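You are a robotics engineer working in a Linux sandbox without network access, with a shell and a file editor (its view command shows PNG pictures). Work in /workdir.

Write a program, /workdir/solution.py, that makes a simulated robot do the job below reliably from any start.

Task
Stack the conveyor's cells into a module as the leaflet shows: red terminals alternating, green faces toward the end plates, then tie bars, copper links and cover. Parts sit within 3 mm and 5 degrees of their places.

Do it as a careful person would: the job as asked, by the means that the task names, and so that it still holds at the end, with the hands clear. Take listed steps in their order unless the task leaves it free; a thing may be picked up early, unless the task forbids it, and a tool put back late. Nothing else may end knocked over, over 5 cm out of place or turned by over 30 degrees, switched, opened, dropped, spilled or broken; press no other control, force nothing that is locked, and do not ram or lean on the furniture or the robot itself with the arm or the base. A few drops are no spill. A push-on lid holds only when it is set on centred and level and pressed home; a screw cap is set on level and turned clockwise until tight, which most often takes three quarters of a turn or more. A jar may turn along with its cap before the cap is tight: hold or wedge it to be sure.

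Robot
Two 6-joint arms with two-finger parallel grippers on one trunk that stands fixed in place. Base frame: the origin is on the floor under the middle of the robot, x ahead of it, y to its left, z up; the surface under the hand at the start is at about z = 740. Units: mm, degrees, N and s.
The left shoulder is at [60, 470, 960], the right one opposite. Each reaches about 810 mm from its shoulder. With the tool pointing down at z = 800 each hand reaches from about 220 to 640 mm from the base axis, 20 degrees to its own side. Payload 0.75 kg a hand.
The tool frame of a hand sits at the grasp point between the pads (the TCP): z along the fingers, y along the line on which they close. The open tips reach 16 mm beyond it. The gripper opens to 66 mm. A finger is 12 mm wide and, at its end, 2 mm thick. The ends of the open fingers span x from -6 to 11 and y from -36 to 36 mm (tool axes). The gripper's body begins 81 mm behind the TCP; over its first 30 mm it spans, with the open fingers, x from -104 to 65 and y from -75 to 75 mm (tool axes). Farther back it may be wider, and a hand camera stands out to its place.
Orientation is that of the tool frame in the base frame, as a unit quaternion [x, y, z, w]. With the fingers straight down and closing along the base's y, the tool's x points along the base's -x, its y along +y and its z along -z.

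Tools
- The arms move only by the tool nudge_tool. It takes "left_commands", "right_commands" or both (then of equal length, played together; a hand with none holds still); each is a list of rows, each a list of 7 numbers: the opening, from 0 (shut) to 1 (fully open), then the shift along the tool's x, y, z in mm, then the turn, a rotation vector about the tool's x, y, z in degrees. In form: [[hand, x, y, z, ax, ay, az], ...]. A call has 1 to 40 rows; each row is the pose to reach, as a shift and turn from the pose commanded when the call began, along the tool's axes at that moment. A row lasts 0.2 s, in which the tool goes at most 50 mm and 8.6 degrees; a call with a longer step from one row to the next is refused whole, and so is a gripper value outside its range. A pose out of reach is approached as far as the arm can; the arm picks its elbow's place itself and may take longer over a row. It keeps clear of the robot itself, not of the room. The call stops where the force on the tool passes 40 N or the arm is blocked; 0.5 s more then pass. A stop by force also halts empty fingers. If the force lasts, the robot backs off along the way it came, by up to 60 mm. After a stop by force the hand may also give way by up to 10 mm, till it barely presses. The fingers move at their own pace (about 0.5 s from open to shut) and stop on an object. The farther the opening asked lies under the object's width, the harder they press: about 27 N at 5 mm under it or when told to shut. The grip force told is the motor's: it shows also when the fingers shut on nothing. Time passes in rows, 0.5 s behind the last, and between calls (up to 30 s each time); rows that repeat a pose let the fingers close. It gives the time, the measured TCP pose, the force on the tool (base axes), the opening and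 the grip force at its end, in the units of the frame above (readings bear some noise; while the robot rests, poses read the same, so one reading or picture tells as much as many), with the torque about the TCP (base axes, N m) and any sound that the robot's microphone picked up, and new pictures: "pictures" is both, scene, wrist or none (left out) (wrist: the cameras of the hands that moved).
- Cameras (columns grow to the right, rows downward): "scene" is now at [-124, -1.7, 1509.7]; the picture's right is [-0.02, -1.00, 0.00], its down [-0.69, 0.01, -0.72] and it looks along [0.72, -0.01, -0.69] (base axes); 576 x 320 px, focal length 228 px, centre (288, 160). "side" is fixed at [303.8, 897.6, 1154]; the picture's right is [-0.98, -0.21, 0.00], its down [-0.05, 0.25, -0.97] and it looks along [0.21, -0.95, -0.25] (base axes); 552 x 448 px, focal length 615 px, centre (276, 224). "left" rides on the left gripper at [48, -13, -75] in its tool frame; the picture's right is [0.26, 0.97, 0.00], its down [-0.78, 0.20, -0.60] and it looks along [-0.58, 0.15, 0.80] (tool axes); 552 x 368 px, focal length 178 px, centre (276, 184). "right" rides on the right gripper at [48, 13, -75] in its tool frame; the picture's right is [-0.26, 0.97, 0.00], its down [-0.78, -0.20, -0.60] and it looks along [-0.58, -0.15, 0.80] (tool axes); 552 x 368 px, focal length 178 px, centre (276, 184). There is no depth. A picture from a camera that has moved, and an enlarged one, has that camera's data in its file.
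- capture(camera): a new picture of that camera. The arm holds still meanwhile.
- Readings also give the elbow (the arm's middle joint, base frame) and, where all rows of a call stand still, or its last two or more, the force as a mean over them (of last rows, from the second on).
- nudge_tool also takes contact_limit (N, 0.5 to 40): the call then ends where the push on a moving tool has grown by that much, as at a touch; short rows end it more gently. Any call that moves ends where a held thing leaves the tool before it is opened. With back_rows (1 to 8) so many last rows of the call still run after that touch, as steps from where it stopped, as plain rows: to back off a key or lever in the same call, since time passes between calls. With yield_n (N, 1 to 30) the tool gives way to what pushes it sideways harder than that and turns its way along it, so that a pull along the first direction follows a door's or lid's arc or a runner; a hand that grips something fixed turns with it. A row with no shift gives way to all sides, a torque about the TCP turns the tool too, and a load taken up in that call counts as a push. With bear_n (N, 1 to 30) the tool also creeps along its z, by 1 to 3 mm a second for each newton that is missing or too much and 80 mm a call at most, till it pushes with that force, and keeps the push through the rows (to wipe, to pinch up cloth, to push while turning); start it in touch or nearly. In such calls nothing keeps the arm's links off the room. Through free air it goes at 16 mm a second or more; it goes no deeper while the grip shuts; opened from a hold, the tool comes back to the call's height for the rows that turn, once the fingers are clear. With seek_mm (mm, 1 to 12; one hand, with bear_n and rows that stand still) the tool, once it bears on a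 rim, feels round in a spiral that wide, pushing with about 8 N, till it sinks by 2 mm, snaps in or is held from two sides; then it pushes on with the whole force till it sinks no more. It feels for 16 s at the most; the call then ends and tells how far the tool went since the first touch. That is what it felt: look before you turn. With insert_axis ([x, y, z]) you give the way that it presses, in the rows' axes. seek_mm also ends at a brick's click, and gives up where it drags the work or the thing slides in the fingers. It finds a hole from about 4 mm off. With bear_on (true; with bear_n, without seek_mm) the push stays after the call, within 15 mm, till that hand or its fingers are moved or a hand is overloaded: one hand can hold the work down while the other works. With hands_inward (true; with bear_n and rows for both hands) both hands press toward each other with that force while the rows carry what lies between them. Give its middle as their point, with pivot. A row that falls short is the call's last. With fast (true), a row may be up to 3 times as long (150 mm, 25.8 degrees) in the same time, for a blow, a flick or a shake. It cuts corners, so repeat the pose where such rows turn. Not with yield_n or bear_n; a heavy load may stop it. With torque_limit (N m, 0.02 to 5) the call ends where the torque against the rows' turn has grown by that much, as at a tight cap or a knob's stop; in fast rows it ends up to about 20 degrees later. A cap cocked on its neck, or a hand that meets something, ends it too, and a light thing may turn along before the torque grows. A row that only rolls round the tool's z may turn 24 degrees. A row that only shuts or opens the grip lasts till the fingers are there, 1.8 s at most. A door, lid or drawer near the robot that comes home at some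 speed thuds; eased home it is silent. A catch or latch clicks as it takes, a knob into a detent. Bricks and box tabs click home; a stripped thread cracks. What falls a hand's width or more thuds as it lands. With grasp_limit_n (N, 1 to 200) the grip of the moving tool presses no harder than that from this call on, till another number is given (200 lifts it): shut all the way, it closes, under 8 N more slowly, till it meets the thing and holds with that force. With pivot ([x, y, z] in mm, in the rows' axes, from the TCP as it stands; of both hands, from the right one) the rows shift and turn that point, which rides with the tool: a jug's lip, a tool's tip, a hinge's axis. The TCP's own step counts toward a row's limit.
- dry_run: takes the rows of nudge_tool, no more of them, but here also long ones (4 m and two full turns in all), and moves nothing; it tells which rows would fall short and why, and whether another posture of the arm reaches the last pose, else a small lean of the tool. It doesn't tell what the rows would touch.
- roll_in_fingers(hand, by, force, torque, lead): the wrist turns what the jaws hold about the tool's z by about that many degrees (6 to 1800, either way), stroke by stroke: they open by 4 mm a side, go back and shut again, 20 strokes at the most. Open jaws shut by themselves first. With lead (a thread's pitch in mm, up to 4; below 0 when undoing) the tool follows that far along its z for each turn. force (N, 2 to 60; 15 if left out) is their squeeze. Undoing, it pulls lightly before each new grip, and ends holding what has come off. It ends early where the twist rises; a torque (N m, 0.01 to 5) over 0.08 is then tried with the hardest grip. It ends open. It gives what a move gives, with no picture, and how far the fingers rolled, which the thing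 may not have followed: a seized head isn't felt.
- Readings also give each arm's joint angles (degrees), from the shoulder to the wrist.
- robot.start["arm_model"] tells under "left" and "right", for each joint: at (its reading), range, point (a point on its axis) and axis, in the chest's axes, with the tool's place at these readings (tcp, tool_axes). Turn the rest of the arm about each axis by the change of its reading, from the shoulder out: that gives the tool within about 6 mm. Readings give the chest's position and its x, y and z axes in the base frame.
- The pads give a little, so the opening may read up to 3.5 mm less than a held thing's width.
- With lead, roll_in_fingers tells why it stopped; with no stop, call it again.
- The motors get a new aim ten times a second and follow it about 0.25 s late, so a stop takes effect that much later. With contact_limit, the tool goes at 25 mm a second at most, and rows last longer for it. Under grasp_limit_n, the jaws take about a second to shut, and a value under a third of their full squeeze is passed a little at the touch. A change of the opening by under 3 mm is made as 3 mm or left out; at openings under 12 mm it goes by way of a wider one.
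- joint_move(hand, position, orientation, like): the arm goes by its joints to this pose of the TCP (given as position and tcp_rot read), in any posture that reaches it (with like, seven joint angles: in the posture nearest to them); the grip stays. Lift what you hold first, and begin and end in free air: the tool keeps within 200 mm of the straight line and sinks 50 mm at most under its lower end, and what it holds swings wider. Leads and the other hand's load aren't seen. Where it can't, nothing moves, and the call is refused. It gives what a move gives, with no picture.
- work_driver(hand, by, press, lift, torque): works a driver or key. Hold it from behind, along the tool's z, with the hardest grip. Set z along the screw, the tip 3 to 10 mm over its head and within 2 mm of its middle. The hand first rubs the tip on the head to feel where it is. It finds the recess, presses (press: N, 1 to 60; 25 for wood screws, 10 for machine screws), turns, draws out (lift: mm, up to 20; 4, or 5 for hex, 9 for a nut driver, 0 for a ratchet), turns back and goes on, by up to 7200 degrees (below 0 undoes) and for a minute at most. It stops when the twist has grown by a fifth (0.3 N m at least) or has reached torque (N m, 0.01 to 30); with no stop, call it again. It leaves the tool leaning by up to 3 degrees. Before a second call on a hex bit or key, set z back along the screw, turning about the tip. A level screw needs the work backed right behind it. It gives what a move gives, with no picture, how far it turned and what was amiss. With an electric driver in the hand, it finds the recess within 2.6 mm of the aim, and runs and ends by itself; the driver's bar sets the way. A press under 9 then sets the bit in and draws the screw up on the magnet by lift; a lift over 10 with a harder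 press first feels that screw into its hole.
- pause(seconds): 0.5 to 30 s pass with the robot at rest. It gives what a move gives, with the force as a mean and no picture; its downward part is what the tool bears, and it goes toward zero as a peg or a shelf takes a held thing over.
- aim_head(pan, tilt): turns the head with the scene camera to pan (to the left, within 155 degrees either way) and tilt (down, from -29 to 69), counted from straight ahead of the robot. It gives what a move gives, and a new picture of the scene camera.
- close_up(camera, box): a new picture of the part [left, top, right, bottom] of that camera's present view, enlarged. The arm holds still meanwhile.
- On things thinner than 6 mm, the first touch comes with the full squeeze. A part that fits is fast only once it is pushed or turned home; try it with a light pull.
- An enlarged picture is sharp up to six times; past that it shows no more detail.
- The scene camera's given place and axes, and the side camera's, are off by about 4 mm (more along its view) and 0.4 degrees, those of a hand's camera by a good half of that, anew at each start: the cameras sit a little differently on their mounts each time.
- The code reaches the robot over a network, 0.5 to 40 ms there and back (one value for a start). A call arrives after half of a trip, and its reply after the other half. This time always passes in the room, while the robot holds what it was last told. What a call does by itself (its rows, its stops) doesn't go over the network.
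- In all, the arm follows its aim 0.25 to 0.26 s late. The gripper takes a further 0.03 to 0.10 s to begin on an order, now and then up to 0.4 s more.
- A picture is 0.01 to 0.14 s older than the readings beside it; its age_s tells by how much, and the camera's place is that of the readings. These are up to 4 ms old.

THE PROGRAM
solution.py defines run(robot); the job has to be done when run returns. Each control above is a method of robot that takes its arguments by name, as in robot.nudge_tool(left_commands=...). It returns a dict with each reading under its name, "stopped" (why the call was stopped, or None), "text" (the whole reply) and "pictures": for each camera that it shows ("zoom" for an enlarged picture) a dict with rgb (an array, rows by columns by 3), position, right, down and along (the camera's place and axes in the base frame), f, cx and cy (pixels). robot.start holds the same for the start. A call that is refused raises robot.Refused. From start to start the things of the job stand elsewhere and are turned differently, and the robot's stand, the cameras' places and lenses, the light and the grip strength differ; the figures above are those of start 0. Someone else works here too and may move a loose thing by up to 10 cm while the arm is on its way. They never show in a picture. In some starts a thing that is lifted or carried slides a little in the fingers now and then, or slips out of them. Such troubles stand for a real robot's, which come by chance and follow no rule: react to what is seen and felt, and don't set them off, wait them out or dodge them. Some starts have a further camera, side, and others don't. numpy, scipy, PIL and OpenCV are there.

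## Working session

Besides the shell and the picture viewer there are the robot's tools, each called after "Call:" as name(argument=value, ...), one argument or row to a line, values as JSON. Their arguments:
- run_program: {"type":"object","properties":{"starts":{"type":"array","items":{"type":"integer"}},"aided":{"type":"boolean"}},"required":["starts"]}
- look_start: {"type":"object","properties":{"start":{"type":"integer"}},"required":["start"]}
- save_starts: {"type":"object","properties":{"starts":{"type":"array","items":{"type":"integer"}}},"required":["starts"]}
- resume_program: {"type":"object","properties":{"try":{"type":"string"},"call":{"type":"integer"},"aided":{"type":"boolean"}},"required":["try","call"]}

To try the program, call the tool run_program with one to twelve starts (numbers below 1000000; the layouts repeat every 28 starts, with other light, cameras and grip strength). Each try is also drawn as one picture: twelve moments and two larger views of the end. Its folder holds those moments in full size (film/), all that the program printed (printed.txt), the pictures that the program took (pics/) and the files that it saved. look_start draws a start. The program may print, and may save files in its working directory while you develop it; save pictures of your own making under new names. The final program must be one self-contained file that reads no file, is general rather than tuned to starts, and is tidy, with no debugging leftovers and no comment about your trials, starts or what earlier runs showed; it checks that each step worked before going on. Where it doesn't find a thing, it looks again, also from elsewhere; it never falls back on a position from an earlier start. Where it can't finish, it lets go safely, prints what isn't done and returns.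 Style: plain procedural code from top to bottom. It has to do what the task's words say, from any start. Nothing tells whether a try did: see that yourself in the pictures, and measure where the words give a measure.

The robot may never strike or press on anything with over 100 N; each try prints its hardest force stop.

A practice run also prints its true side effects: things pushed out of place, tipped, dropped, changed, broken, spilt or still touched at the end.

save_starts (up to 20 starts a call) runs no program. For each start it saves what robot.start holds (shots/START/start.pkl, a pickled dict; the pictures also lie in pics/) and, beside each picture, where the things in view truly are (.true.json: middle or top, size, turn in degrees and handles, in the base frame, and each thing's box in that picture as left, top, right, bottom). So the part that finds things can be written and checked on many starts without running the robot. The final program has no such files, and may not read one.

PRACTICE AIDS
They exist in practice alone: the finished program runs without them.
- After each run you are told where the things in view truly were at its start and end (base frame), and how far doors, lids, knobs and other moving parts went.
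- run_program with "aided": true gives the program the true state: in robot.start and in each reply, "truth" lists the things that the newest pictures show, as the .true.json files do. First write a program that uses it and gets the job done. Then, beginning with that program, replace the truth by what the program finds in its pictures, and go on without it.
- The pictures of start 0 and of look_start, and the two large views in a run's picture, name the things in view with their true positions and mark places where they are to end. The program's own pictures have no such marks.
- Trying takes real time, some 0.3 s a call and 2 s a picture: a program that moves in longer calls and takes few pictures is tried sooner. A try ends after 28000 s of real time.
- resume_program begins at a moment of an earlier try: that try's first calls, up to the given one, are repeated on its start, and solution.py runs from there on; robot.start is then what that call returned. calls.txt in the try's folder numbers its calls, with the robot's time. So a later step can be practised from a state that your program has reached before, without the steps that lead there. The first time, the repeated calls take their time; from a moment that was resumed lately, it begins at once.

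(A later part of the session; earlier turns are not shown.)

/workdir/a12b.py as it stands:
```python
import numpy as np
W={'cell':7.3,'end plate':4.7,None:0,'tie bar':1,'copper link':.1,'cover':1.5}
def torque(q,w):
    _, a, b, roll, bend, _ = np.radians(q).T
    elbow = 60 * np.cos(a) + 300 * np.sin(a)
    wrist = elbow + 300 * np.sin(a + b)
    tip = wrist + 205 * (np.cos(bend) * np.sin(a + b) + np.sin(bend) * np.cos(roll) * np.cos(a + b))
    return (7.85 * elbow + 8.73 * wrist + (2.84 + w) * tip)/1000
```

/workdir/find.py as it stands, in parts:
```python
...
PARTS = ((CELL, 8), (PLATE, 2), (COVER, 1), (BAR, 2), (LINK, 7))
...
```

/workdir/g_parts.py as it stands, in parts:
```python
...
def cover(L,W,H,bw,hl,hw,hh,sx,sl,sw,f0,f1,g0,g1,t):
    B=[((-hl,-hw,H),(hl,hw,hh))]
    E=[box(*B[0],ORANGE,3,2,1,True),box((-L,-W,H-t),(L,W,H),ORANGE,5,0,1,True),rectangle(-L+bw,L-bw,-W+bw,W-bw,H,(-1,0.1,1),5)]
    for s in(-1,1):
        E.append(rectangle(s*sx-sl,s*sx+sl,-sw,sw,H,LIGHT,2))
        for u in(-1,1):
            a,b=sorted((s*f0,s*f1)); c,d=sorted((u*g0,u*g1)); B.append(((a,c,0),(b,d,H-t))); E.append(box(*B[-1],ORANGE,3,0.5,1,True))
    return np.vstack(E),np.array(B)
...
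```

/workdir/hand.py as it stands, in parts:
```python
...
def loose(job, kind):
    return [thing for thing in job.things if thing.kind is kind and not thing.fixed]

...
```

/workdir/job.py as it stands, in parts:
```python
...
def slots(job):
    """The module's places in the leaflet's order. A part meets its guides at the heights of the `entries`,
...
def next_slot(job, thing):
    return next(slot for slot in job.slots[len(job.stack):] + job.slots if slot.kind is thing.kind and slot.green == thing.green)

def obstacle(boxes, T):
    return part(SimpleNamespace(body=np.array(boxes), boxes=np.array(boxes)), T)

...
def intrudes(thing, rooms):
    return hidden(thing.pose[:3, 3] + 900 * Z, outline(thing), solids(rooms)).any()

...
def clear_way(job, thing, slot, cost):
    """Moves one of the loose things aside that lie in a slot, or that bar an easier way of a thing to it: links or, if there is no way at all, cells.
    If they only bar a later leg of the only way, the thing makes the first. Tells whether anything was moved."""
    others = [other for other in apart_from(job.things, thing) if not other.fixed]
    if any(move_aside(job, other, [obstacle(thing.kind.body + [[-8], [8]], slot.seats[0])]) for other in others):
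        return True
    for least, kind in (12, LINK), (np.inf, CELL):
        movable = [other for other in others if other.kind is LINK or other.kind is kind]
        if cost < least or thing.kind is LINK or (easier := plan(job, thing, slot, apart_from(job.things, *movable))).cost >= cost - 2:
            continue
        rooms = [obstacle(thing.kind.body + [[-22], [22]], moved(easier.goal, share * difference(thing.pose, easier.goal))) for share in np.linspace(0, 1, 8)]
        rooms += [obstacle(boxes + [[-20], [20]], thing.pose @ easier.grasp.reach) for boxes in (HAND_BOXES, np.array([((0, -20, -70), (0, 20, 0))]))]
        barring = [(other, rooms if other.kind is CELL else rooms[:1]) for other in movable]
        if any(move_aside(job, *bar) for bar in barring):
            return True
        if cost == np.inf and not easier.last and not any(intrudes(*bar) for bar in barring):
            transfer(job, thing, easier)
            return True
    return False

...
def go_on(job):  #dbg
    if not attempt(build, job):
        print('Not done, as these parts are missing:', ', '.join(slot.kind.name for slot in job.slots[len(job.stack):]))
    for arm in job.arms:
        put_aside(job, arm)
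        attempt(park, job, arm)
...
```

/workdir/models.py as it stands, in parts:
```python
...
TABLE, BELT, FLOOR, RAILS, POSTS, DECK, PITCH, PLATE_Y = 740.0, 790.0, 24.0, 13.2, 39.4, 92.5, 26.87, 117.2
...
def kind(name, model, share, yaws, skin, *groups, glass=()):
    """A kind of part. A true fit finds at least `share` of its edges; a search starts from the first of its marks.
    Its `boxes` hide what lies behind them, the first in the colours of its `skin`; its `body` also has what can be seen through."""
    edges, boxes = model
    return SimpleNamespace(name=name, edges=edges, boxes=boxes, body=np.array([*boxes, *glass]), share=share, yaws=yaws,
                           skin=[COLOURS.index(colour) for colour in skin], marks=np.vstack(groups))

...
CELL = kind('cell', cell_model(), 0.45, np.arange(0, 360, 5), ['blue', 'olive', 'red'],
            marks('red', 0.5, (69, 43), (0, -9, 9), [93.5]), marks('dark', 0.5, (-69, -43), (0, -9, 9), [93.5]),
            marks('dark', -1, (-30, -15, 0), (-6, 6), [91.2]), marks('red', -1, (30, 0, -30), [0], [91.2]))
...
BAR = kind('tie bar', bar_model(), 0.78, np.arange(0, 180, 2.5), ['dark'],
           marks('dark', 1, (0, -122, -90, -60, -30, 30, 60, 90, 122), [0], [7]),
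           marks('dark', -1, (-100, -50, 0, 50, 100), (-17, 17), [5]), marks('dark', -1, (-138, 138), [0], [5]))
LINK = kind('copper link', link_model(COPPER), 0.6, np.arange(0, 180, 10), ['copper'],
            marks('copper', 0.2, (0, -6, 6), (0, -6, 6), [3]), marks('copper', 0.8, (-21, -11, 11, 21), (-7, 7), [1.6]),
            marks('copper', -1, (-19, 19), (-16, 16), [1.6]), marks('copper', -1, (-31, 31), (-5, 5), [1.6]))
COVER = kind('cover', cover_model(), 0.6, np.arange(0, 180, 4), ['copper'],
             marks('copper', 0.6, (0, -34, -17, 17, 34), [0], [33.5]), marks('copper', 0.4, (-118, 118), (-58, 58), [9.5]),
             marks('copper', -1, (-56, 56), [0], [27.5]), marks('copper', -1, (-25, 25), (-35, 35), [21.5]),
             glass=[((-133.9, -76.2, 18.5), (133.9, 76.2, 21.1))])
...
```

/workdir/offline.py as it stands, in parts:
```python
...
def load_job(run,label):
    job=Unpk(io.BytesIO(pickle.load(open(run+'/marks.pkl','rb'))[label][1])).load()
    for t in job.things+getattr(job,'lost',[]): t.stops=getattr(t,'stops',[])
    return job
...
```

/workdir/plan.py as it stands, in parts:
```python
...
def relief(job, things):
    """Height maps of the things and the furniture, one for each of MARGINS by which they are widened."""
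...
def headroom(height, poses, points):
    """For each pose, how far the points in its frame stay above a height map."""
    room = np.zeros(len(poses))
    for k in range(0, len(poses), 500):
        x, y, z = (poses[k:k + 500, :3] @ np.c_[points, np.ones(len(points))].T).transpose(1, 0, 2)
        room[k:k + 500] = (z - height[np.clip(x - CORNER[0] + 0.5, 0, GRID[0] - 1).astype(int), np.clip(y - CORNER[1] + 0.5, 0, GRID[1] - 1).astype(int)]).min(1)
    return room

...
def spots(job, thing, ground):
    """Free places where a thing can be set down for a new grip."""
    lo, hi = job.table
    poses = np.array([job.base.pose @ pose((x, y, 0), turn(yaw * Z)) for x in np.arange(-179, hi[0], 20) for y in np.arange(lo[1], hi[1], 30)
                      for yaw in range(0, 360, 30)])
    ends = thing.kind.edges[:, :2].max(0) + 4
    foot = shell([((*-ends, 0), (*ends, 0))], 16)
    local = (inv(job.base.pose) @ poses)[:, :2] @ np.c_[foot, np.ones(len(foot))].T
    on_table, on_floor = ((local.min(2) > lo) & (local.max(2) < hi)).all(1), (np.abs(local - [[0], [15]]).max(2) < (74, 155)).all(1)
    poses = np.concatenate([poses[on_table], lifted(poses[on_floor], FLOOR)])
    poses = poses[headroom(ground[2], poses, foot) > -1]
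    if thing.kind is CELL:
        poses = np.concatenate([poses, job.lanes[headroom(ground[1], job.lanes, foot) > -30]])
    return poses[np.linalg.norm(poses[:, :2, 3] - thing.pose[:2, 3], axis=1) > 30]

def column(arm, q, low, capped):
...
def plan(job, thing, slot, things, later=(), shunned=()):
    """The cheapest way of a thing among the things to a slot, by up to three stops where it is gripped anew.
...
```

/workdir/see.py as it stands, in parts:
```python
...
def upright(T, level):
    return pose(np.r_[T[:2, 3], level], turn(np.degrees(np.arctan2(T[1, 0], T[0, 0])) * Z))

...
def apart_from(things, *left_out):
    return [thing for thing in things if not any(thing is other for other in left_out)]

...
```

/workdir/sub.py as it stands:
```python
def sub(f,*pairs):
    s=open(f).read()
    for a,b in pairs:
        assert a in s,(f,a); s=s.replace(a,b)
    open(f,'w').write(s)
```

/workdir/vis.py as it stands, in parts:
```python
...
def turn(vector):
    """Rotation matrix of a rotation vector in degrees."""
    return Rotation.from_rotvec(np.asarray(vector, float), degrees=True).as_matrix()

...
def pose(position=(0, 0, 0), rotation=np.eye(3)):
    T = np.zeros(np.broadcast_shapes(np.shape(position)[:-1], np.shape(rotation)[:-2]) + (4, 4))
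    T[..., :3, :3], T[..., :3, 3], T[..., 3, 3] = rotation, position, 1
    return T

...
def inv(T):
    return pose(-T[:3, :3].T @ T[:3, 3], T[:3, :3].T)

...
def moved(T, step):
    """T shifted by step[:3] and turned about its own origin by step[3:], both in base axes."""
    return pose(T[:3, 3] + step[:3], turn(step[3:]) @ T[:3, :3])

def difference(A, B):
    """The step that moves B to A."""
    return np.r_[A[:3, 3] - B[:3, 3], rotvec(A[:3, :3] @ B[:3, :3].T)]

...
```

```bash
cd /workdir && cat move.py; cat exp_h.py; cat exp_i.py
```

```text
from arm import *
from see import *
PLAY = np.array([0.17, 0.8, 0.5, 0.2, 0.27, 0.2])
SAG = np.array([0, -1.2, -0.25, 0, -0.15, 0])
JITTER = np.array([0.1, 0.13, 0.2, 0.13, 0.2, 0.13])
GIVE = np.array([0, 0.0095, 0.01, 0.02, 0.02, 0])
SUBSETS = np.array(list(product((0, 1), repeat=6)))[1:]
LOWEST, HIGHEST, LEANS = np.array([-167, -80, 34, -167, 14, -167]), np.array([167, 65, 148, 167, 120, 167]), np.arange(-10, 45, 0.2)
MOUNT = {'left': pose((47.7, -12.6, -74.7), turn((-31.14, -23.95, 72.45))), 'right': pose((47.7, 12.6, -74.8), turn((-25.68, -33.35, 100.83)))}
ERRORS = np.r_[1, 0.7, 0.7, 2.5, 2, 2.5, 2.5, 2.5, 2.5, 0.25, 0.25, 0.25, 6, 6, 5]

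class Mishap(Exception):
    """A step has not gone as planned."""

def need(condition, failure):
    if not condition:
        raise Mishap(failure)

def attempt(step, job, *arguments):
    """Runs a step, and tells whether it went through."""
    try:
        step(job, *arguments)
    except (Mishap, job.robot.Refused, np.linalg.LinAlgError) as mishap:
        print(f'{step.__name__}: {mishap}')
        return False
    return True

def new_arm(name, picture):
    """`error` holds the offsets of the six joints, of the camera's mount and of the shoulder;
    `offset` is what the last picture of the module added to them."""
    return SimpleNamespace(name=name, error=np.zeros(15), spread=np.diag(ERRORS ** 2), offset=pose(), opening=1.0, aim=None,
                           held=None, grip=None, parked=False, adrift=False, bias=SAG.copy(),
                           lens={'f': picture['f'], 'centre': picture['centre']})

def note(job, reply):
    for arm in job.arms:
        arm.q = joints(arm.name, pose(reply[arm.name + '_position'], Rotation.from_quat(reply[arm.name + '_tcp_rot']).as_matrix()))
        arm.gap = reply[arm.name + '_finger_gap']
        if arm.held:
            arm.held.pose = tool(arm) @ arm.grip
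    job.reply = reply

def tool(arm, q=None, error=None):
    """Where the tool truly is."""
    q, error = arm.q if q is None else q, arm.error if error is None else error
    return arm.offset @ pose(error[12:]) @ chain(arm.name, q + error[:6])

def camera(arm, q=None, error=None):
    error = arm.error if error is None else error
    return tool(arm, q, error) @ moved(MOUNT[arm.name], error[6:12])

def reading_for(arm, T):
    return joints(arm.name, pose(-arm.error[12:]) @ inv(arm.offset) @ T) - arm.error[:6]

def slopes(arm):
    """The tool's step for a degree of each joint."""
    T, *others = tool(arm, arm.q + np.vstack([np.zeros(6), 0.01 * np.eye(6)]))
    return np.array([difference(other, T) / 0.01 for other in others]).T

def strain(q):
    """Below 0 where the joints have room to spare at these readings; else by how many degrees they lack it."""
    return np.maximum(LOWEST - q, q - HIGHEST).max(-1)

def too_heavy(q, weight):
    """Whether the shoulder, which then still holds and lowers the arm, is too weak to raise it at these readings."""
    _, a, b, roll, bend, _ = np.radians(q).T
    elbow = 60 * np.cos(a) + 300 * np.sin(a)
    wrist = elbow + 300 * np.sin(a + b)
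    tip = wrist + 205 * (np.cos(bend) * np.sin(a + b) + np.sin(bend) * np.cos(roll) * np.cos(a + b))
    return (7.85 * elbow + 8.73 * wrist + (2.84 + weight) * tip).T > 11300

def load(arm):
    return arm.held.kind.weight if arm.held else 0

def slipped(arm):
    return arm.held is not None and arm.gap < arm.grasp.width - 5

def adapt(arm, change):
    """Corrects the joints' sag by what a move has shown. More than friction explains means that the commanded pose has drifted."""
    arm.adrift |= (np.abs(arm.bias + change - SAG) > 2 * PLAY).any()
    arm.bias = np.clip(arm.bias + change, SAG - 1.5 * PLAY, SAG + 1.5 * PLAY)

def centres(arm, path):
    """The commands under which the joints rest at the readings of a path, midway in their friction."""
    rise = [chain(arm.name, path + e)[..., 2, 3] - chain(arm.name, path)[..., 2, 3] for e in np.eye(6)]
    return path + arm.bias + load(arm) * GIVE * np.transpose(rise)

def jump(job, arm, q):
    """Goes to the readings q by the joints; this also fixes the pose that the arm is told. Tells whether it went."""
    if arm.adrift:
        arm.bias, arm.adrift = SAG.copy(), False
    T = chain(arm.name, centres(arm, q))
    try:
        note(job, job.robot.joint_move(hand=arm.name, position=T[:3, 3].tolist(), orientation=Rotation.from_matrix(T[:3, :3]).as_quat().tolist(),
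                                       like=np.insert(q, 2, 0).tolist()))
    except job.robot.Refused:
        arm.aim = chain(arm.name, arm.q) if arm.aim is None else arm.aim
        return False
    arm.aim = T
    return True

def send(job, arm, commands):
    """Plays joint commands as rows, adding rows where a step is too long."""
    aims = [arm.aim]
    for T in chain(arm.name, np.array(commands)):
        step = difference(T, aims[-1])
        parts = int(max(np.linalg.norm(step[:3]) / 49, np.linalg.norm(step[3:]) / 8.4)) + 1
        aims += [moved(aims[-1], step * (k + 1) / parts) for k in range(parts)]
    for first in range(1, len(aims), 40):
        steps = [inv(arm.aim) @ T for T in aims[first:first + 40]]
        rows = [np.r_[arm.opening, step[:3, 3], rotvec(step[:3, :3])].tolist() for step in steps]
        note(job, job.robot.nudge_tool(**{arm.name + '_commands': rows}))
        arm.aim = aims[first + len(rows) - 1]
        arm.adrift |= 'out of reach' in job.reply['text']
        if job.reply['stopped']:
            print('STOP', tool(arm)[:3, 3], arm.q, arm.gap)  #dbg
            for each in job.arms:
                each.aim, each.adrift = chain(each.name, each.q), True
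        need(not slipped(arm), 'the part has slipped out of the fingers')
        need(not job.reply['stopped'], job.reply['stopped'])

def posture(arm, T, low, high):
    """Readings for a tool pose, leaned about the foot of what is held as far as the reach and the shoulder's bounds demand."""
    pivot = (T @ arm.grip if arm.held else T)[:3, 3]
    q = reading_for(arm, pose(pivot, turn(np.outer(LEANS, unit(np.cross(pivot - shoulder(arm.name), Z))))) @ pose(-pivot) @ T)
    best = q[(np.maximum(strain(q) - 2, 0) + np.abs(np.clip(q[:, 1], low, high) - q[:, 1]) + 0.2 * np.abs(LEANS)).argmin()]
    best[1] = np.clip(best[1], low, high)
    return np.clip(best, LOWEST - 3, HIGHEST + 3)

def through(arm, start, poses, highs):
    """Readings from those at the start through tool poses. At each, the shoulder angle stays under its high if it can."""
    path = [start]
    for T, high in zip(poses, highs):
        low = path[-1][1] if too_heavy(path[-1], load(arm)) else -90
        path.append(posture(arm, T, low, max(low, high)))

def straight(arm, start, T, high):
    A = tool(arm, start)
    step = difference(T, A)
    shares = np.linspace(0, 1, int(np.linalg.norm(step[:3]) / 12) + 2)[1:]
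    return through(arm, start, [moved(A, share * step) for share in shares], [high] * len(shares))

def paced(arm, path, speed):
    """Readings along a path, one for each row, slow at both ends."""
    T = chain(arm.name, path)
    turns = np.linalg.norm(rotvec(T[1:, :3, :3] @ T[:-1, :3, :3].transpose(0, 2, 1)), axis=1)
    rows = np.r_[0, np.cumsum(np.maximum(np.linalg.norm(np.diff(T[:, :3, 3], axis=0), axis=1) / (0.2 * speed), turns / 7.5))]
    count = int(rows[-1] + min(rows[-1], 2) + 0.98)
    pace = np.minimum(np.minimum(np.arange(count), np.arange(count)[::-1]) + 1, 3)
    return np.transpose([np.interp(np.cumsum(pace) / max(pace.sum(), 1) * rows[-1], rows, column) for column in path.T])

def pauses(arm, path):
    """The rows of a path after which the held thing has come a short way, shortest if that is broadside on."""
    feet, ends = tool(arm, path) @ arm.grip, np.c_[arm.held.kind.boxes[0], (1, 1)].T * [[1], [1], [0], [1]]
    steps = (np.linalg.inv(feet[:-1]) @ feet[1:] @ ends - ends)[:, :3] / [[80], [36], [70]]
    return np.flatnonzero(np.diff(np.cumsum(np.linalg.norm(steps, axis=1).max(1)) // 1)) + 1

def follow(job, arm, legs, speed, learn=True, watch=None):
    """Moves along paths of readings, leading each joint by its sag and friction, and lets the joints come to rest.
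    Till the last path, a shoulder that is heavily laden is braced against sinking. At each pause, `watch` gets the readings that are due."""
    rows, before = [paced(arm, leg, speed) for leg in legs], arm.q
    path = np.vstack([*rows, legs[-1][-1]])
    braced = too_heavy(path, load(arm) + 1) & (np.arange(len(path)) < len(path) - len(rows[-1]) - 1) & (load(arm) > 0)
    commands, way, anchor, rest = [], np.zeros(6), arm.q, centres(arm, path)
    for q, centre, brace in zip(path, rest, braced):
        going = np.abs(q - anchor) > 0.12
        way, anchor = np.where(going, np.sign(q - anchor), way), np.where(going, q, anchor)
        if brace:
            way[1] = 0 if going[1] and way[1] > 0 else -2
        commands.append(centre + way * PLAY)
    arm.parked, done = False, 0
    for row in pauses(arm, path) if watch else ():
        send(job, arm, commands[done:row + 1])
        watch(path[row])
        done = row + 1
    send(job, arm, commands[done:] + [commands[-1], rest[-1]])
    LOG.append(('glide', arm.name, before, path[-1], commands[-1], way, arm.q, arm.held and arm.held.kind.name, arm.bias.copy(), job.reply[arm.name + '_force'], learn))  #dbg
    if learn:
        adapt(arm, 0.4 * np.clip(path[-1] - arm.q, -1, 1) * (np.abs(path[-1] - before) > 0.6))

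def glide(job, arm, *goals, speed=80, learn=True, high=90):
    legs = [[arm.q]]
    for T in goals:
        legs.append(straight(arm, legs[-1][-1], T, high))
    follow(job, arm, legs[1:], speed, learn)

def hunt(job, arm, T, point, tolerance, tries=10):
    """Brings the tool to T in small steps of few joints, till the miss at `point` is within tolerance along each axis.
    A miss in height is counted along the way on which the shoulder alone would lower the point. Gives the miss in mm."""
    stuck, A = np.zeros(6), lever(point - T[:3, 3])
    drop = A @ slopes(arm)[:, 1]
    A[:2] -= np.outer(drop[:2] / drop[2], A[2])
    A /= np.array(tolerance)[:, None]
    for count in range(tries + 1):
        miss, J = A @ difference(T, tool(arm)), A @ slopes(arm)
        if miss @ miss < 1.5 + 0.2 * count or count == tries:
            print('  hunt', count, miss * tolerance)  #dbg
            return np.linalg.norm((miss * tolerance)[:3])
        steps = np.linalg.pinv(J * SUBSETS[:, None]) @ miss * SUBSETS
        steps /= np.maximum(np.abs(steps).max(1, keepdims=True) / 2, 1)
        cost = ((steps @ J.T - miss) ** 2).sum(1) + SUBSETS @ ((J * JITTER) ** 2).sum(0) + 0.1 * (steps ** 2).sum(1)
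        cost[(steps[:, 1] < 0) & too_heavy(arm.q, load(arm)) | (strain(arm.q + steps) > max(4, strain(arm.q)))] = np.inf
        step = steps[cost.argmin()]
        before, rest = arm.q, centres(arm, arm.q + step)
        command = rest + np.sign(step) * (PLAY + stuck * JITTER)
        send(job, arm, [command, command, rest])
        LOG.append(('hunt', arm.name, before, before + step, command, np.sign(step), arm.q, arm.held and arm.held.kind.name, arm.bias.copy(), job.reply[arm.name + '_force'], True))  #dbg
        stuck = np.where(step != 0, (stuck + 0.5) * (np.abs(arm.q - before) < 0.3 * np.abs(step)), stuck)
        adapt(arm, 0.25 * np.clip(before + step - arm.q, -0.6, 0.6))

def set_gap(job, arm, gap):
    arm.opening = gap / 66
    note(job, job.robot.nudge_tool(**{arm.name + '_commands': [[arm.opening, 0, 0, 0, 0, 0, 0]]}))

def close_up(job, name, view, points, margin):
    """An enlarged picture of the part of a camera's view that holds the points."""
    uv = project(view, points)
    lo, hi = np.maximum(uv.min(0) - margin, 0), np.minimum(uv.max(0) + margin, 2 * view['centre'])
    if (hi - lo < 20).any():
        lo, hi = np.zeros(2), 2 * view['centre']
    return as_picture(job.robot.close_up(camera=name, box=np.r_[lo, hi].round().tolist())['pictures']['zoom'])

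def wrist_picture(job, arm, points, margin=20):
    """A picture of the points by the hand's camera, with the fingers masked."""
    eye = camera(arm)
    pic = close_up(job, arm.name, {**arm.lens, 'pose': eye}, points, margin)
    slope = np.array([difference(camera(arm, error=arm.error + 0.1 * e), eye) / 0.1 for e in np.eye(15)]).T
    pic.update(pose=eye, doubt=slope @ arm.spread @ slope.T + spread(1, 0.3))
    mask = np.zeros(pic['rgb'].shape[:2], np.uint8)
    for side in (-1, 1):
        uv = project(pic, apply(tool(arm), finger(side, arm.gap))).clip(-9000, 9000).astype(np.int32)
        for lower, upper in zip(uv, uv[1:]):
            cv2.fillConvexPoly(mask, cv2.convexHull(np.vstack([lower, upper])), 1)
    pic['mask'] = cv2.distanceTransform(1 - mask, cv2.DIST_L2, 3) < 0.025 * pic['f']
    keep(arm.name, pic, q=arm.q, gap=arm.gap, tool=tool(arm), error=arm.error, held=arm.held and (arm.held.kind.name, arm.grip), things=[(t.kind.name, t.pose) for t in job.things])  #dbg
    return pic

def scene_pictures(job, middles, width):
    """Enlarged pictures by the scene camera, each about `width` mm wide at one of the points."""
    pics, (right, down) = [], job.scene['pose'][:3, :2].T
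    for middle in middles:
        pic = close_up(job, 'scene', job.scene, middle + width * np.outer((-1, 1), 0.5 * right + 0.2 * down), 0)
        pic.update(pose=job.scene['pose'], doubt=job.scene['doubt'])
        keep('scene', pic, things=[(t.kind.name, t.pose) for t in job.things])  #dbg
        pics.append(pic)
    return pics

def group(things, origin):
    """Several things as one model about `origin`."""
    edges = np.vstack([placed(looks(thing.kind, thing.pose).edges, inv(origin) @ thing.pose) for thing in things])
    return SimpleNamespace(edges=edges, boxes=np.vstack([np.sort(apply(inv(origin) @ thing.pose, thing.kind.boxes), 1) for thing in things]))

def best_fit(pics, model, guess, cov, others=(), rounds=5):
    """Fits from several starts until two agree on the best pose."""
    results, draws = [], np.random.default_rng(1).normal(size=(rounds, 6)) @ np.linalg.cholesky(cov).T
    for k in range(rounds):
        results.append(fit(pics, model, moved(guess, 0.8 * draws[k] * (k > 0)), cov, others))
        results.sort(key=lambda result: -result[1])
        if k and results[1][1] > max(0.5, results[0][1] - 0.02):
            break
    return results[0]

def outline(thing):
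    return apply(thing.pose, thing.kind.edges[::5, :3])
def topple(job, thing, slot, angle, where=None):
    leg = plan(job, thing, slot, job.things, [job.base]) if where is None else None
    if where is not None:
        global spots
        real = spots; spots = lambda *a: np.array([job.base.pose @ pose((*where[:2], where[2]), turn(yaw * Z)) for yaw in (where[3], where[3] + 180)])
        leg = plan(job, thing, slot, job.things, [job.base]); spots = real
    arm = leg.arm
    print('TOPPLE', desc(job, thing, leg), angle)
    make_room(job, arm)
    take(job, arm, thing, leg.grasp)
    goal = leg.goal if where is not None else arm.source
    if where is not None: convey(job, arm, lifted(goal, 20) @ inv(arm.grip))
    lower(job, arm, goal)
    angle *= -np.sign(goal[0, 1])      # positive: toward +x
    glide(job, arm, lifted(tipped(thing.kind, goal, angle), 1) @ inv(arm.grip), learn=False)
    arm.held = None
    set_gap(job, arm, 50)
    glide(job, arm, lifted(tool(arm), 30), backed(lifted(tool(arm), 60), 50), learn=False)
    thing.pose = lifted(goal, 20)
    lose(job, thing); search(job)

def recover(job, label):
    mark(job, label)
    for _ in range(3):
        if not raise_fallen(job): break
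    print('STATE', [(t.kind.name, t.pose[:3, 3].round().tolist(), round(lean_of(t.pose))) for t in job.things if t.moved], len(job.lost))

def go_on(job):
    cells = sorted(loose(job, CELL), key=lambda c: (round(c.pose[1, 3] / 100), c.pose[0, 3]))
    print([c.pose[:3, 3].round().tolist() for c in cells], job.base.pose[:3, 3])
    front = sorted(loose(job, CELL), key=lambda c: c.pose[1, 3])[:4]; front.sort(key=lambda c: c.pose[0, 3])
    attempt(topple, job, front[0], job.slots[2], 22); recover(job, 'lean')
    attempt(topple, job, front[0], job.slots[2], 22, (-170, 90, 0, 90)); recover(job, 'table')
def go_on(job):
    global LAST
    LAST = 1
    note(job, ROBOT.start)
    arm = job.arms[1]; arm.adrift, arm.parked, arm.opening = True, False, 0.5
    job.arms[0].adrift = True
    jump(job, job.arms[0], job.arms[0].q); job.arms[0].parked = False
    jump(job, arm, arm.q)
    plate = max(loose(job, PLATE), key=lambda t: t.pose[0, 3])
    plate.pose = pose((461.95, -366.78, 831), turn((0.29, 0.23, 72.02))); plate.stops = [plate.pose]
    lose(job, plate)
    attempt(build, job)
    for arm in job.arms:
        put_aside(job, arm)
        attempt(park, job, arm)
```

```bash
cd /workdir && cat vis.py | sed -n 1,110p; cat arm.py
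```

```text
from functools import cache
from itertools import product
from types import SimpleNamespace

import cv2
import numpy as np
from scipy.optimize import least_squares
from scipy.spatial.transform import Rotation

X, Y, Z = np.eye(3)

def turn(vector):
    """Rotation matrix of a rotation vector in degrees."""
    return Rotation.from_rotvec(np.asarray(vector, float), degrees=True).as_matrix()

def rotvec(matrix):
    return Rotation.from_matrix(matrix).as_rotvec(degrees=True)

def pose(position=(0, 0, 0), rotation=np.eye(3)):
    T = np.zeros(np.broadcast_shapes(np.shape(position)[:-1], np.shape(rotation)[:-2]) + (4, 4))
    T[..., :3, :3], T[..., :3, 3], T[..., 3, 3] = rotation, position, 1
    return T

def lifted(T, rise):
    return pose(np.multiply.outer(rise, Z)) @ T

def inv(T):
    return pose(-T[:3, :3].T @ T[:3, 3], T[:3, :3].T)

def apply(T, points):
    return np.asarray(points, float) @ T[:3, :3].T + T[:3, 3]

def moved(T, step):
    """T shifted by step[:3] and turned about its own origin by step[3:], both in base axes."""
    return pose(T[:3, 3] + step[:3], turn(step[3:]) @ T[:3, :3])

def difference(A, B):
    """The step that moves B to A."""
    return np.r_[A[:3, 3] - B[:3, 3], rotvec(A[:3, :3] @ B[:3, :3].T)]

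def lever(arm):
    """Maps a step about one point to the same step about the point that lies `arm` from it."""
    A = np.eye(6)
    A[:3, 3:] = np.cross(np.eye(3), arm).T * np.pi / 180
    return A

def unit(v):
    v = np.asarray(v, float)
    return v / np.maximum(np.linalg.norm(v, axis=-1, keepdims=True), 1e-9)

def project(pic, points):
    local = apply(inv(pic['pose']), points)
    return pic['centre'] + pic['f'] * local[..., :2] / np.maximum(local[..., 2:], 1e-3)

def rays(pic, pixels):
    flat = (np.asarray(pixels, float) - pic['centre']) / pic['f']
    return np.concatenate([flat, np.ones(flat.shape[:-1] + (1,))], -1) @ pic['pose'][:3, :3].T

def on_level(pic, pixels, z):
    d, eye = rays(pic, pixels), pic['pose'][:3, 3]
    return eye + d * ((z - eye[2]) / d[..., 2:])

def as_picture(p):
    axes = np.stack([p['right'], p['down'], p['along']], 1)
    u, _, v = np.linalg.svd(axes)
    return {'rgb': p['rgb'], 'f': p['f'], 'centre': np.array([p['cx'], p['cy']]) - 0.5, 'pose': pose(p['position'], u @ v),
            'smooth': cv2.GaussianBlur(p['rgb'].astype(np.float32), (0, 0), 0.8)}

# Edge samples are rows of: point, tangent, outward direction, the normals of the two faces, colour step, weight.
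ANY = (0, 0, 0)

def line(a, b, out, normal1, normal2, colour, spacing, weight=1.0, margin=1.0):
    a, b = np.array(a, float), np.array(b, float)
    length = np.linalg.norm(b - a)
    count = max(int(round((length - 2 * margin) / spacing)), 1)
    at = margin + (np.arange(count) + 0.5) / count * (length - 2 * margin)
    rest = np.r_[unit(b - a), unit(out), normal1, normal2, unit(colour), weight]
    return np.c_[a + at[:, None] * unit(b - a), np.tile(rest, (count, 1))]

def box(lo, hi, colour, spacing, bevel=0.0, weight=1.0, foot=False):
    """The edges of a box; those round its foot only if asked for."""
    ends, rows = np.array([lo, hi], float), []
    for k in range(3):
        i, j = (k + 1) % 3, (k + 2) % 3
        for si in (0, 1):
            for sj in (0, 1):
                n1, n2 = np.eye(3)[i] * (2 * si - 1), np.eye(3)[j] * (2 * sj - 1)
                if foot or min(n1[2], n2[2]) >= 0:
                    a = np.zeros(3)
                    a[i], a[j], a[k] = ends[si, i], ends[sj, j], ends[0, k]
                    a -= 0.3 * bevel * (n1 + n2)
                    rows.append(line(a, a + np.eye(3)[k] * (ends[1, k] - ends[0, k]), n1 + n2, n1, n2, colour, spacing, weight, 1 + bevel))
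    return np.vstack(rows)

def patch(corners, normal, colour, spacing, weight=1.0):
    """The outline of a flat convex patch of colour."""
    corners, rows = np.array(corners, float), []
    for a, b in zip(corners, np.roll(corners, -1, 0)):
        out = np.cross(b - a, normal)
        rows.append(line(a, b, out * np.sign(out @ (a - corners.mean(0))), normal, normal, colour, spacing, weight))
    return np.vstack(rows)

def rectangle(x0, x1, y0, y1, z, colour, spacing, weight=1.0):
    return patch([(x0, y0, z), (x1, y0, z), (x1, y1, z), (x0, y1, z)], Z, colour, spacing, weight)

def ring(centre, radius, colour, count=16, weight=1.0, normal=Z, across=X):
    a = np.arange(count)[:, None] * 2 * np.pi / count
    out = np.cos(a) * across + np.sin(a) * np.cross(normal, across)
    return np.c_[centre + radius * out, np.cross(normal, out), out, np.tile(np.r_[normal, normal, unit(colour), weight], (count, 1))]

from vis import *
SIDE = {'left': -1, 'right': 1}
LINKS = np.array([(0, 0, 0), (60, 0, 300), (0, 0, 300), (0, 0, 0), (0, 0, 0), (0, 0, 200)], float)
DOWN = turn(180 * Y)

def shoulder(hand):
    return np.array([60, -470 * SIDE[hand], 960.0])

def chain(hand, q):
    """Tool poses at the joint angles q."""
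    T = pose(shoulder(hand))
    for axis, angle, link in zip((SIDE[hand] * Z, Y, Y, SIDE[hand] * Z, Y, SIDE[hand] * Z), np.transpose(q), LINKS):
        T = T @ pose(rotation=turn(np.multiply.outer(angle, axis))) @ pose(link)
    return T

def joints(hand, T):
    """Joint angles for tool poses, with the elbow up."""
    x, y, z = (T[..., :3, 3] - 200 * T[..., :3, 2] - shoulder(hand)).T
    upper, slant = np.hypot(60, 300), np.arctan2(60, 300)
    bend = np.arccos(np.clip((x * x + y * y + z * z - upper ** 2 - 300 ** 2) / (600 * upper), -1, 1))
    swing = np.arctan2(y, x)
    lift = np.arctan2(np.hypot(x, y), z) - np.arctan2(300 * np.sin(bend), upper + 300 * np.cos(bend))
    N = turn(np.multiply.outer(-np.degrees(lift + bend), Y)) @ turn(np.multiply.outer(-np.degrees(swing), Z)) @ T[..., :3, :3]
    wrist = np.arctan2(N[..., 1, 2], N[..., 0, 2]), np.arccos(np.clip(N[..., 2, 2], -1, 1)), np.arctan2(N[..., 2, 1], -N[..., 2, 0])
    return np.degrees([swing, lift - slant, bend + slant, *wrist]).T * [SIDE[hand], 1, 1, SIDE[hand], 1, SIDE[hand]]

def finger(side, gap):
    """Corners of a finger's cross-sections in the tool frame, from the tip up."""
    return np.array([[(u * width, side * (gap / 2 + y), 16 - up) for u in (-1, 1) for y in (inner, outer)]
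                     for up, width, inner, outer in ((0, 6.4, 0, 2.4), (30, 17, 2, 16.5), (52, 25, 4, 24.5), (68, 30, 5, 27), (78, 21, 6, 27))])

@cache
def finger_points(gap):
    """Points on both fingers, densest at the tips."""
    points = []
    for side in (-1, 1):
        corners = finger(side, gap).reshape(5, 12)
        for up in (0, 3, 6, 10, 14, 19, 24, 30, 37, 44, 52, 60, 68, 78):
            a, b, c, d = np.reshape([np.interp(up, (0, 30, 52, 68, 78), column) for column in corners.T], (4, 3))
            points += [np.linspace(a, c, 4 + up // 15), np.linspace(b, d, 4 + up // 15), [(a + b) / 2, (c + d) / 2]]
    return np.vstack(points)

def shell(boxes, spacing):
    """Points on the faces of boxes."""
    points = []
    for lo, hi in np.array(boxes, float):
        grid = np.array(list(product(*(np.linspace(a, b, int((b - a) / spacing) + 2) for a, b in zip(lo, hi)))))
        points.append(grid[((grid == lo) | (grid == hi)).any(1)])
    return np.vstack(points)

HAND_BOXES = np.array([((-22, -75, -100), (22, 75, -72)), ((22, -30, -95), (65, 30, -70)), ((-120, -24, -135), (-45, 24, -89)),
                       ((-45, -35, -170), (35, 35, -100)), ((-45, -45, -245), (45, 45, -170))], float)
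HAND_POINTS = shell(HAND_BOXES, 20)
ROBOT_DECK = ((0, -600, 0), (185, 600, 850))
```

```bash
cd /workdir && cat > tmp/e.py <<'EOF'
from sub import sub
sub('job.py',
('''    """Moves one of the loose things aside that lie in a slot, or that bar an easier way of a thing to it: links or, if there is no way at all, cells.
    If they only bar a later leg of the only way, the thing makes the first. Tells whether anything was moved."""''',
'''    """Moves one of the loose things aside that lie in a slot, or that bar an easier way of a thing to it: links or, if there is no way at all, any.
    If they only bar a later leg of the only way, the thing makes the first. Tells whether anything was moved."""'''),
('''    for least, kind in (12, LINK), (np.inf, CELL):
        movable = [other for other in others if other.kind is LINK or other.kind is kind]
        if cost < least or thing.kind is LINK or (easier''','''    for least, kinds in (np.inf if thing.kind is LINK else 12, [LINK]), (np.inf, [LINK, CELL]), (np.inf, [kind for kind, _ in PARTS]):
        movable = [other for other in others if any(other.kind is kind for kind in kinds)]
        if cost < least or (easier'''),
('''rooms if other.kind is CELL else rooms[:1]''','''rooms if other.kind.hinges else rooms[:1]'''))
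EOF
python3 tmp/e.py; PYTHONPATH=. python3 tmp/e.py 2>&1 | tail -1; grep -n "for least" -A3 job.py
cat > a53.py <<'EOF'
from sim import *
job=load_job('runs/042_start154','end')
rng=np.random.default_rng(0)
job.robot=SimpleNamespace(Refused=KeyboardInterrupt)
for a in job.arms: a.true=a.bias.copy(); a.limit=11.8
job.floor=None; job.sliding=False; job.rng=rng; job.calls=0; job.rows=0; job.worst=99; job.reply={'left_force':0,'right_force':0,'left_finger_force':0,'right_finger_force':0}
print(len(job.stack),[(t.kind.name,t.pose[:3,3].round().tolist()) for t in job.things if not t.fixed])
buf=io.StringIO(); t0=time.time()
with contextlib.redirect_stdout(buf): J.go_on(job)
print('\n'.join(l for l in buf.getvalue().splitlines() if l.startswith(('PLAN','NO','Not','HIT','carry'))), time.time()-t0)
EOF
python3 a53.py
```

```text
AssertionError: ('job.py', '    """Moves one of the loose things aside that lie in a slot, or that bar an easier way of a thing to it: links or, if there is no way at all, cells.\n    If they only bar a later leg of the only way, the thing makes the first. Tells whether anything was moved."""')
112:    for least, kinds in (np.inf if thing.kind is LINK else 12, [LINK]), (np.inf, [LINK, CELL]), (np.inf, [kind for kind, _ in PARTS]):
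113-        movable = [other for other in others if any(other.kind is kind for kind in kinds)]
114-        if cost < least or (easier := plan(job, thing, slot, apart_from(job.things, *movable))).cost >= cost - 2:
115-            continue
11 [('cover', [592.0, -551.0, 740.0]), ('copper link', [336.0, -505.0, 740.0]), ('copper link', [295.0, -407.0, 740.0]), ('copper link', [286.0, -322.0, 740.0]), ('copper link', [287.0, -249.0, 740.0]), ('copper link', [350.0, -674.0, 740.0]), ('copper link', [305.0, -615.0, 740.0]), ('copper link', [341.0, -736.0, 740.0]), ('tie bar', [518.0, -492.0, 740.0])]
NO PLAN tie bar [ 517.8  -491.53  739.8 ]
NO PLAN tie bar [ 519.37 -490.4   739.59]
NO PLAN tie bar [ 519.86 -489.14  739.55]
NO PLAN tie bar [ 518.65 -489.4   739.51]
NO PLAN tie bar [ 520.27 -488.46  739.59]
NO PLAN tie bar [ 520.27 -488.46  739.59]
NO PLAN tie bar [ 518.72 -487.98  739.71]
NO PLAN tie bar [ 520.62 -486.4   739.9 ]
NO PLAN tie bar [ 520.68 -484.    739.96]
NO PLAN tie bar [ 520.33 -482.11  739.83]
NO PLAN tie bar [ 520.14 -483.4   740.09]
NO PLAN tie bar [ 520.97 -484.31  740.52]
NO PLAN tie bar [ 519.26 -484.    740.35]
NO PLAN tie bar [ 519.26 -484.    740.35]
NO PLAN tie bar [ 516.42 -482.52  740.45]
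NO PLAN tie bar [ 516.08 -482.42  740.2 ]
Not done, as these parts are missing: tie bar, copper link, copper link, copper link, copper link, copper link, copper link, copper link, cover 2.914874315261841
```

```bash
cd /workdir && cat > a54.py <<'EOF'
from sim import *
job=load_job('runs/042_start154','end')
thing=loose(job,BAR)[0]; cover=loose(job,COVER)[0]; slot=job.slots[11]
print(difference(inv(cover.pose)@thing.pose,pose()))
others=[o for o in apart_from(job.things,thing) if not o.fixed]
easier=plan(job,thing,slot,apart_from(job.things,*others)); print(easier.cost, easier.last)
rooms=[obstacle(thing.kind.body + [[-22], [22]],thing.pose)]
print(intrudes(cover,rooms))
print(plan(job,cover,next_slot(job,cover),job.things,[job.base],rooms).cost, plan(job,cover,next_slot(job,cover),job.things).cost,plan(job,cover,next_slot(job,cover),job.things,[job.base]).cost)
print(len(spots(job,cover,relief(job,apart_from(job.things,cover)))), job.table, job.base.pose[:3,3])
EOF
python3 a54.py
```

```text
[40.22 85.63 -0.2   0.    0.    5.27]
4.364357479600821 True
True
inf 4.364357479600821 inf
0 [[-190.   -568.24]
 [ 242.7   607.06]] [ 450.92 -194.16  740.  ]
```

```bash
cd /workdir; ls runs/042_start154 | head; ls runs/042_start154/pics | head -3
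```

```text
calls.txt
film
film.png
log.pkl
marks.pkl
out.txt
pics
printed.txt
solution.py
000_left.json
000_left.png
000_right.json
```

View /workdir/start0/pics/000_scene.png

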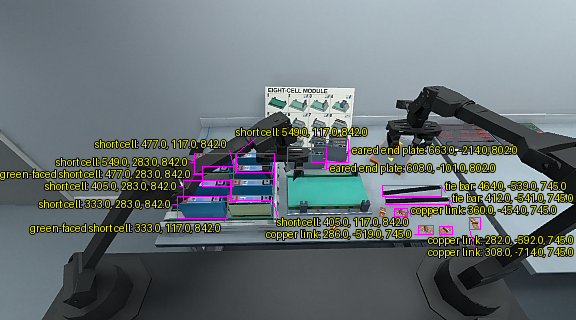

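```bash
cd /workdir && cat > tmp/e.py <<'EOF'
from sub import sub
sub('plan.py',
('''    """Free places where a thing can be set down for a new grip."""''','''    """Free places where a thing can be set down for a new grip; for want of any, those just beside its own."""'''),
('''    poses = poses[headroom(ground[2], poses, foot) > -1]
''','''    poses = poses[headroom(ground[2], poses, foot) > -1]
    if not len(poses):
        poses = pose(turn(np.outer(range(0, 360, 20), Z)) @ (40 * X)) @ upright(thing.pose, TABLE)
        poses = poses[headroom(ground[1], poses, foot) > -1]
'''))
EOF
PYTHONPATH=. python3 tmp/e.py; python3 a54.py; python3 a53.py
```

```text
[40.22 85.63 -0.2   0.    0.    5.27]
4.364357479600821 True
True
9.05782006975939 4.364357479600821 9.05782006975939
4 [[-190.   -568.24]
 [ 242.7   607.06]] [ 450.92 -194.16  740.  ]
11 [('cover', [592.0, -551.0, 740.0]), ('copper link', [336.0, -505.0, 740.0]), ('copper link', [295.0, -407.0, 740.0]), ('copper link', [286.0, -322.0, 740.0]), ('copper link', [287.0, -249.0, 740.0]), ('copper link', [350.0, -674.0, 740.0]), ('copper link', [305.0, -615.0, 740.0]), ('copper link', [341.0, -736.0, 740.0]), ('tie bar', [518.0, -492.0, 740.0])]
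NO PLAN tie bar [ 517.8  -491.53  739.8 ]
NO PLAN tie bar [ 519.37 -490.4   739.59]
NO PLAN tie bar [ 519.86 -489.14  739.55]
NO PLAN tie bar [ 518.65 -489.4   739.51]
NO PLAN tie bar [ 520.27 -488.46  739.59]
NO PLAN tie bar [ 520.27 -488.46  739.59]
NO PLAN tie bar [ 518.72 -487.98  739.71]
NO PLAN tie bar [ 520.62 -486.4   739.9 ]
NO PLAN tie bar [ 520.68 -484.    739.96]
NO PLAN tie bar [ 520.33 -482.11  739.83]
NO PLAN tie bar [ 520.14 -483.4   740.09]
NO PLAN tie bar [ 520.97 -484.31  740.52]
NO PLAN tie bar [ 519.26 -484.    740.35]
NO PLAN tie bar [ 519.26 -484.    740.35]
NO PLAN tie bar [ 516.42 -482.52  740.45]
NO PLAN tie bar [ 516.08 -482.42  740.2 ]
Not done, as these parts are missing: tie bar, copper link, copper link, copper link, copper link, copper link, copper link, copper link, cover 3.0447864532470703
```

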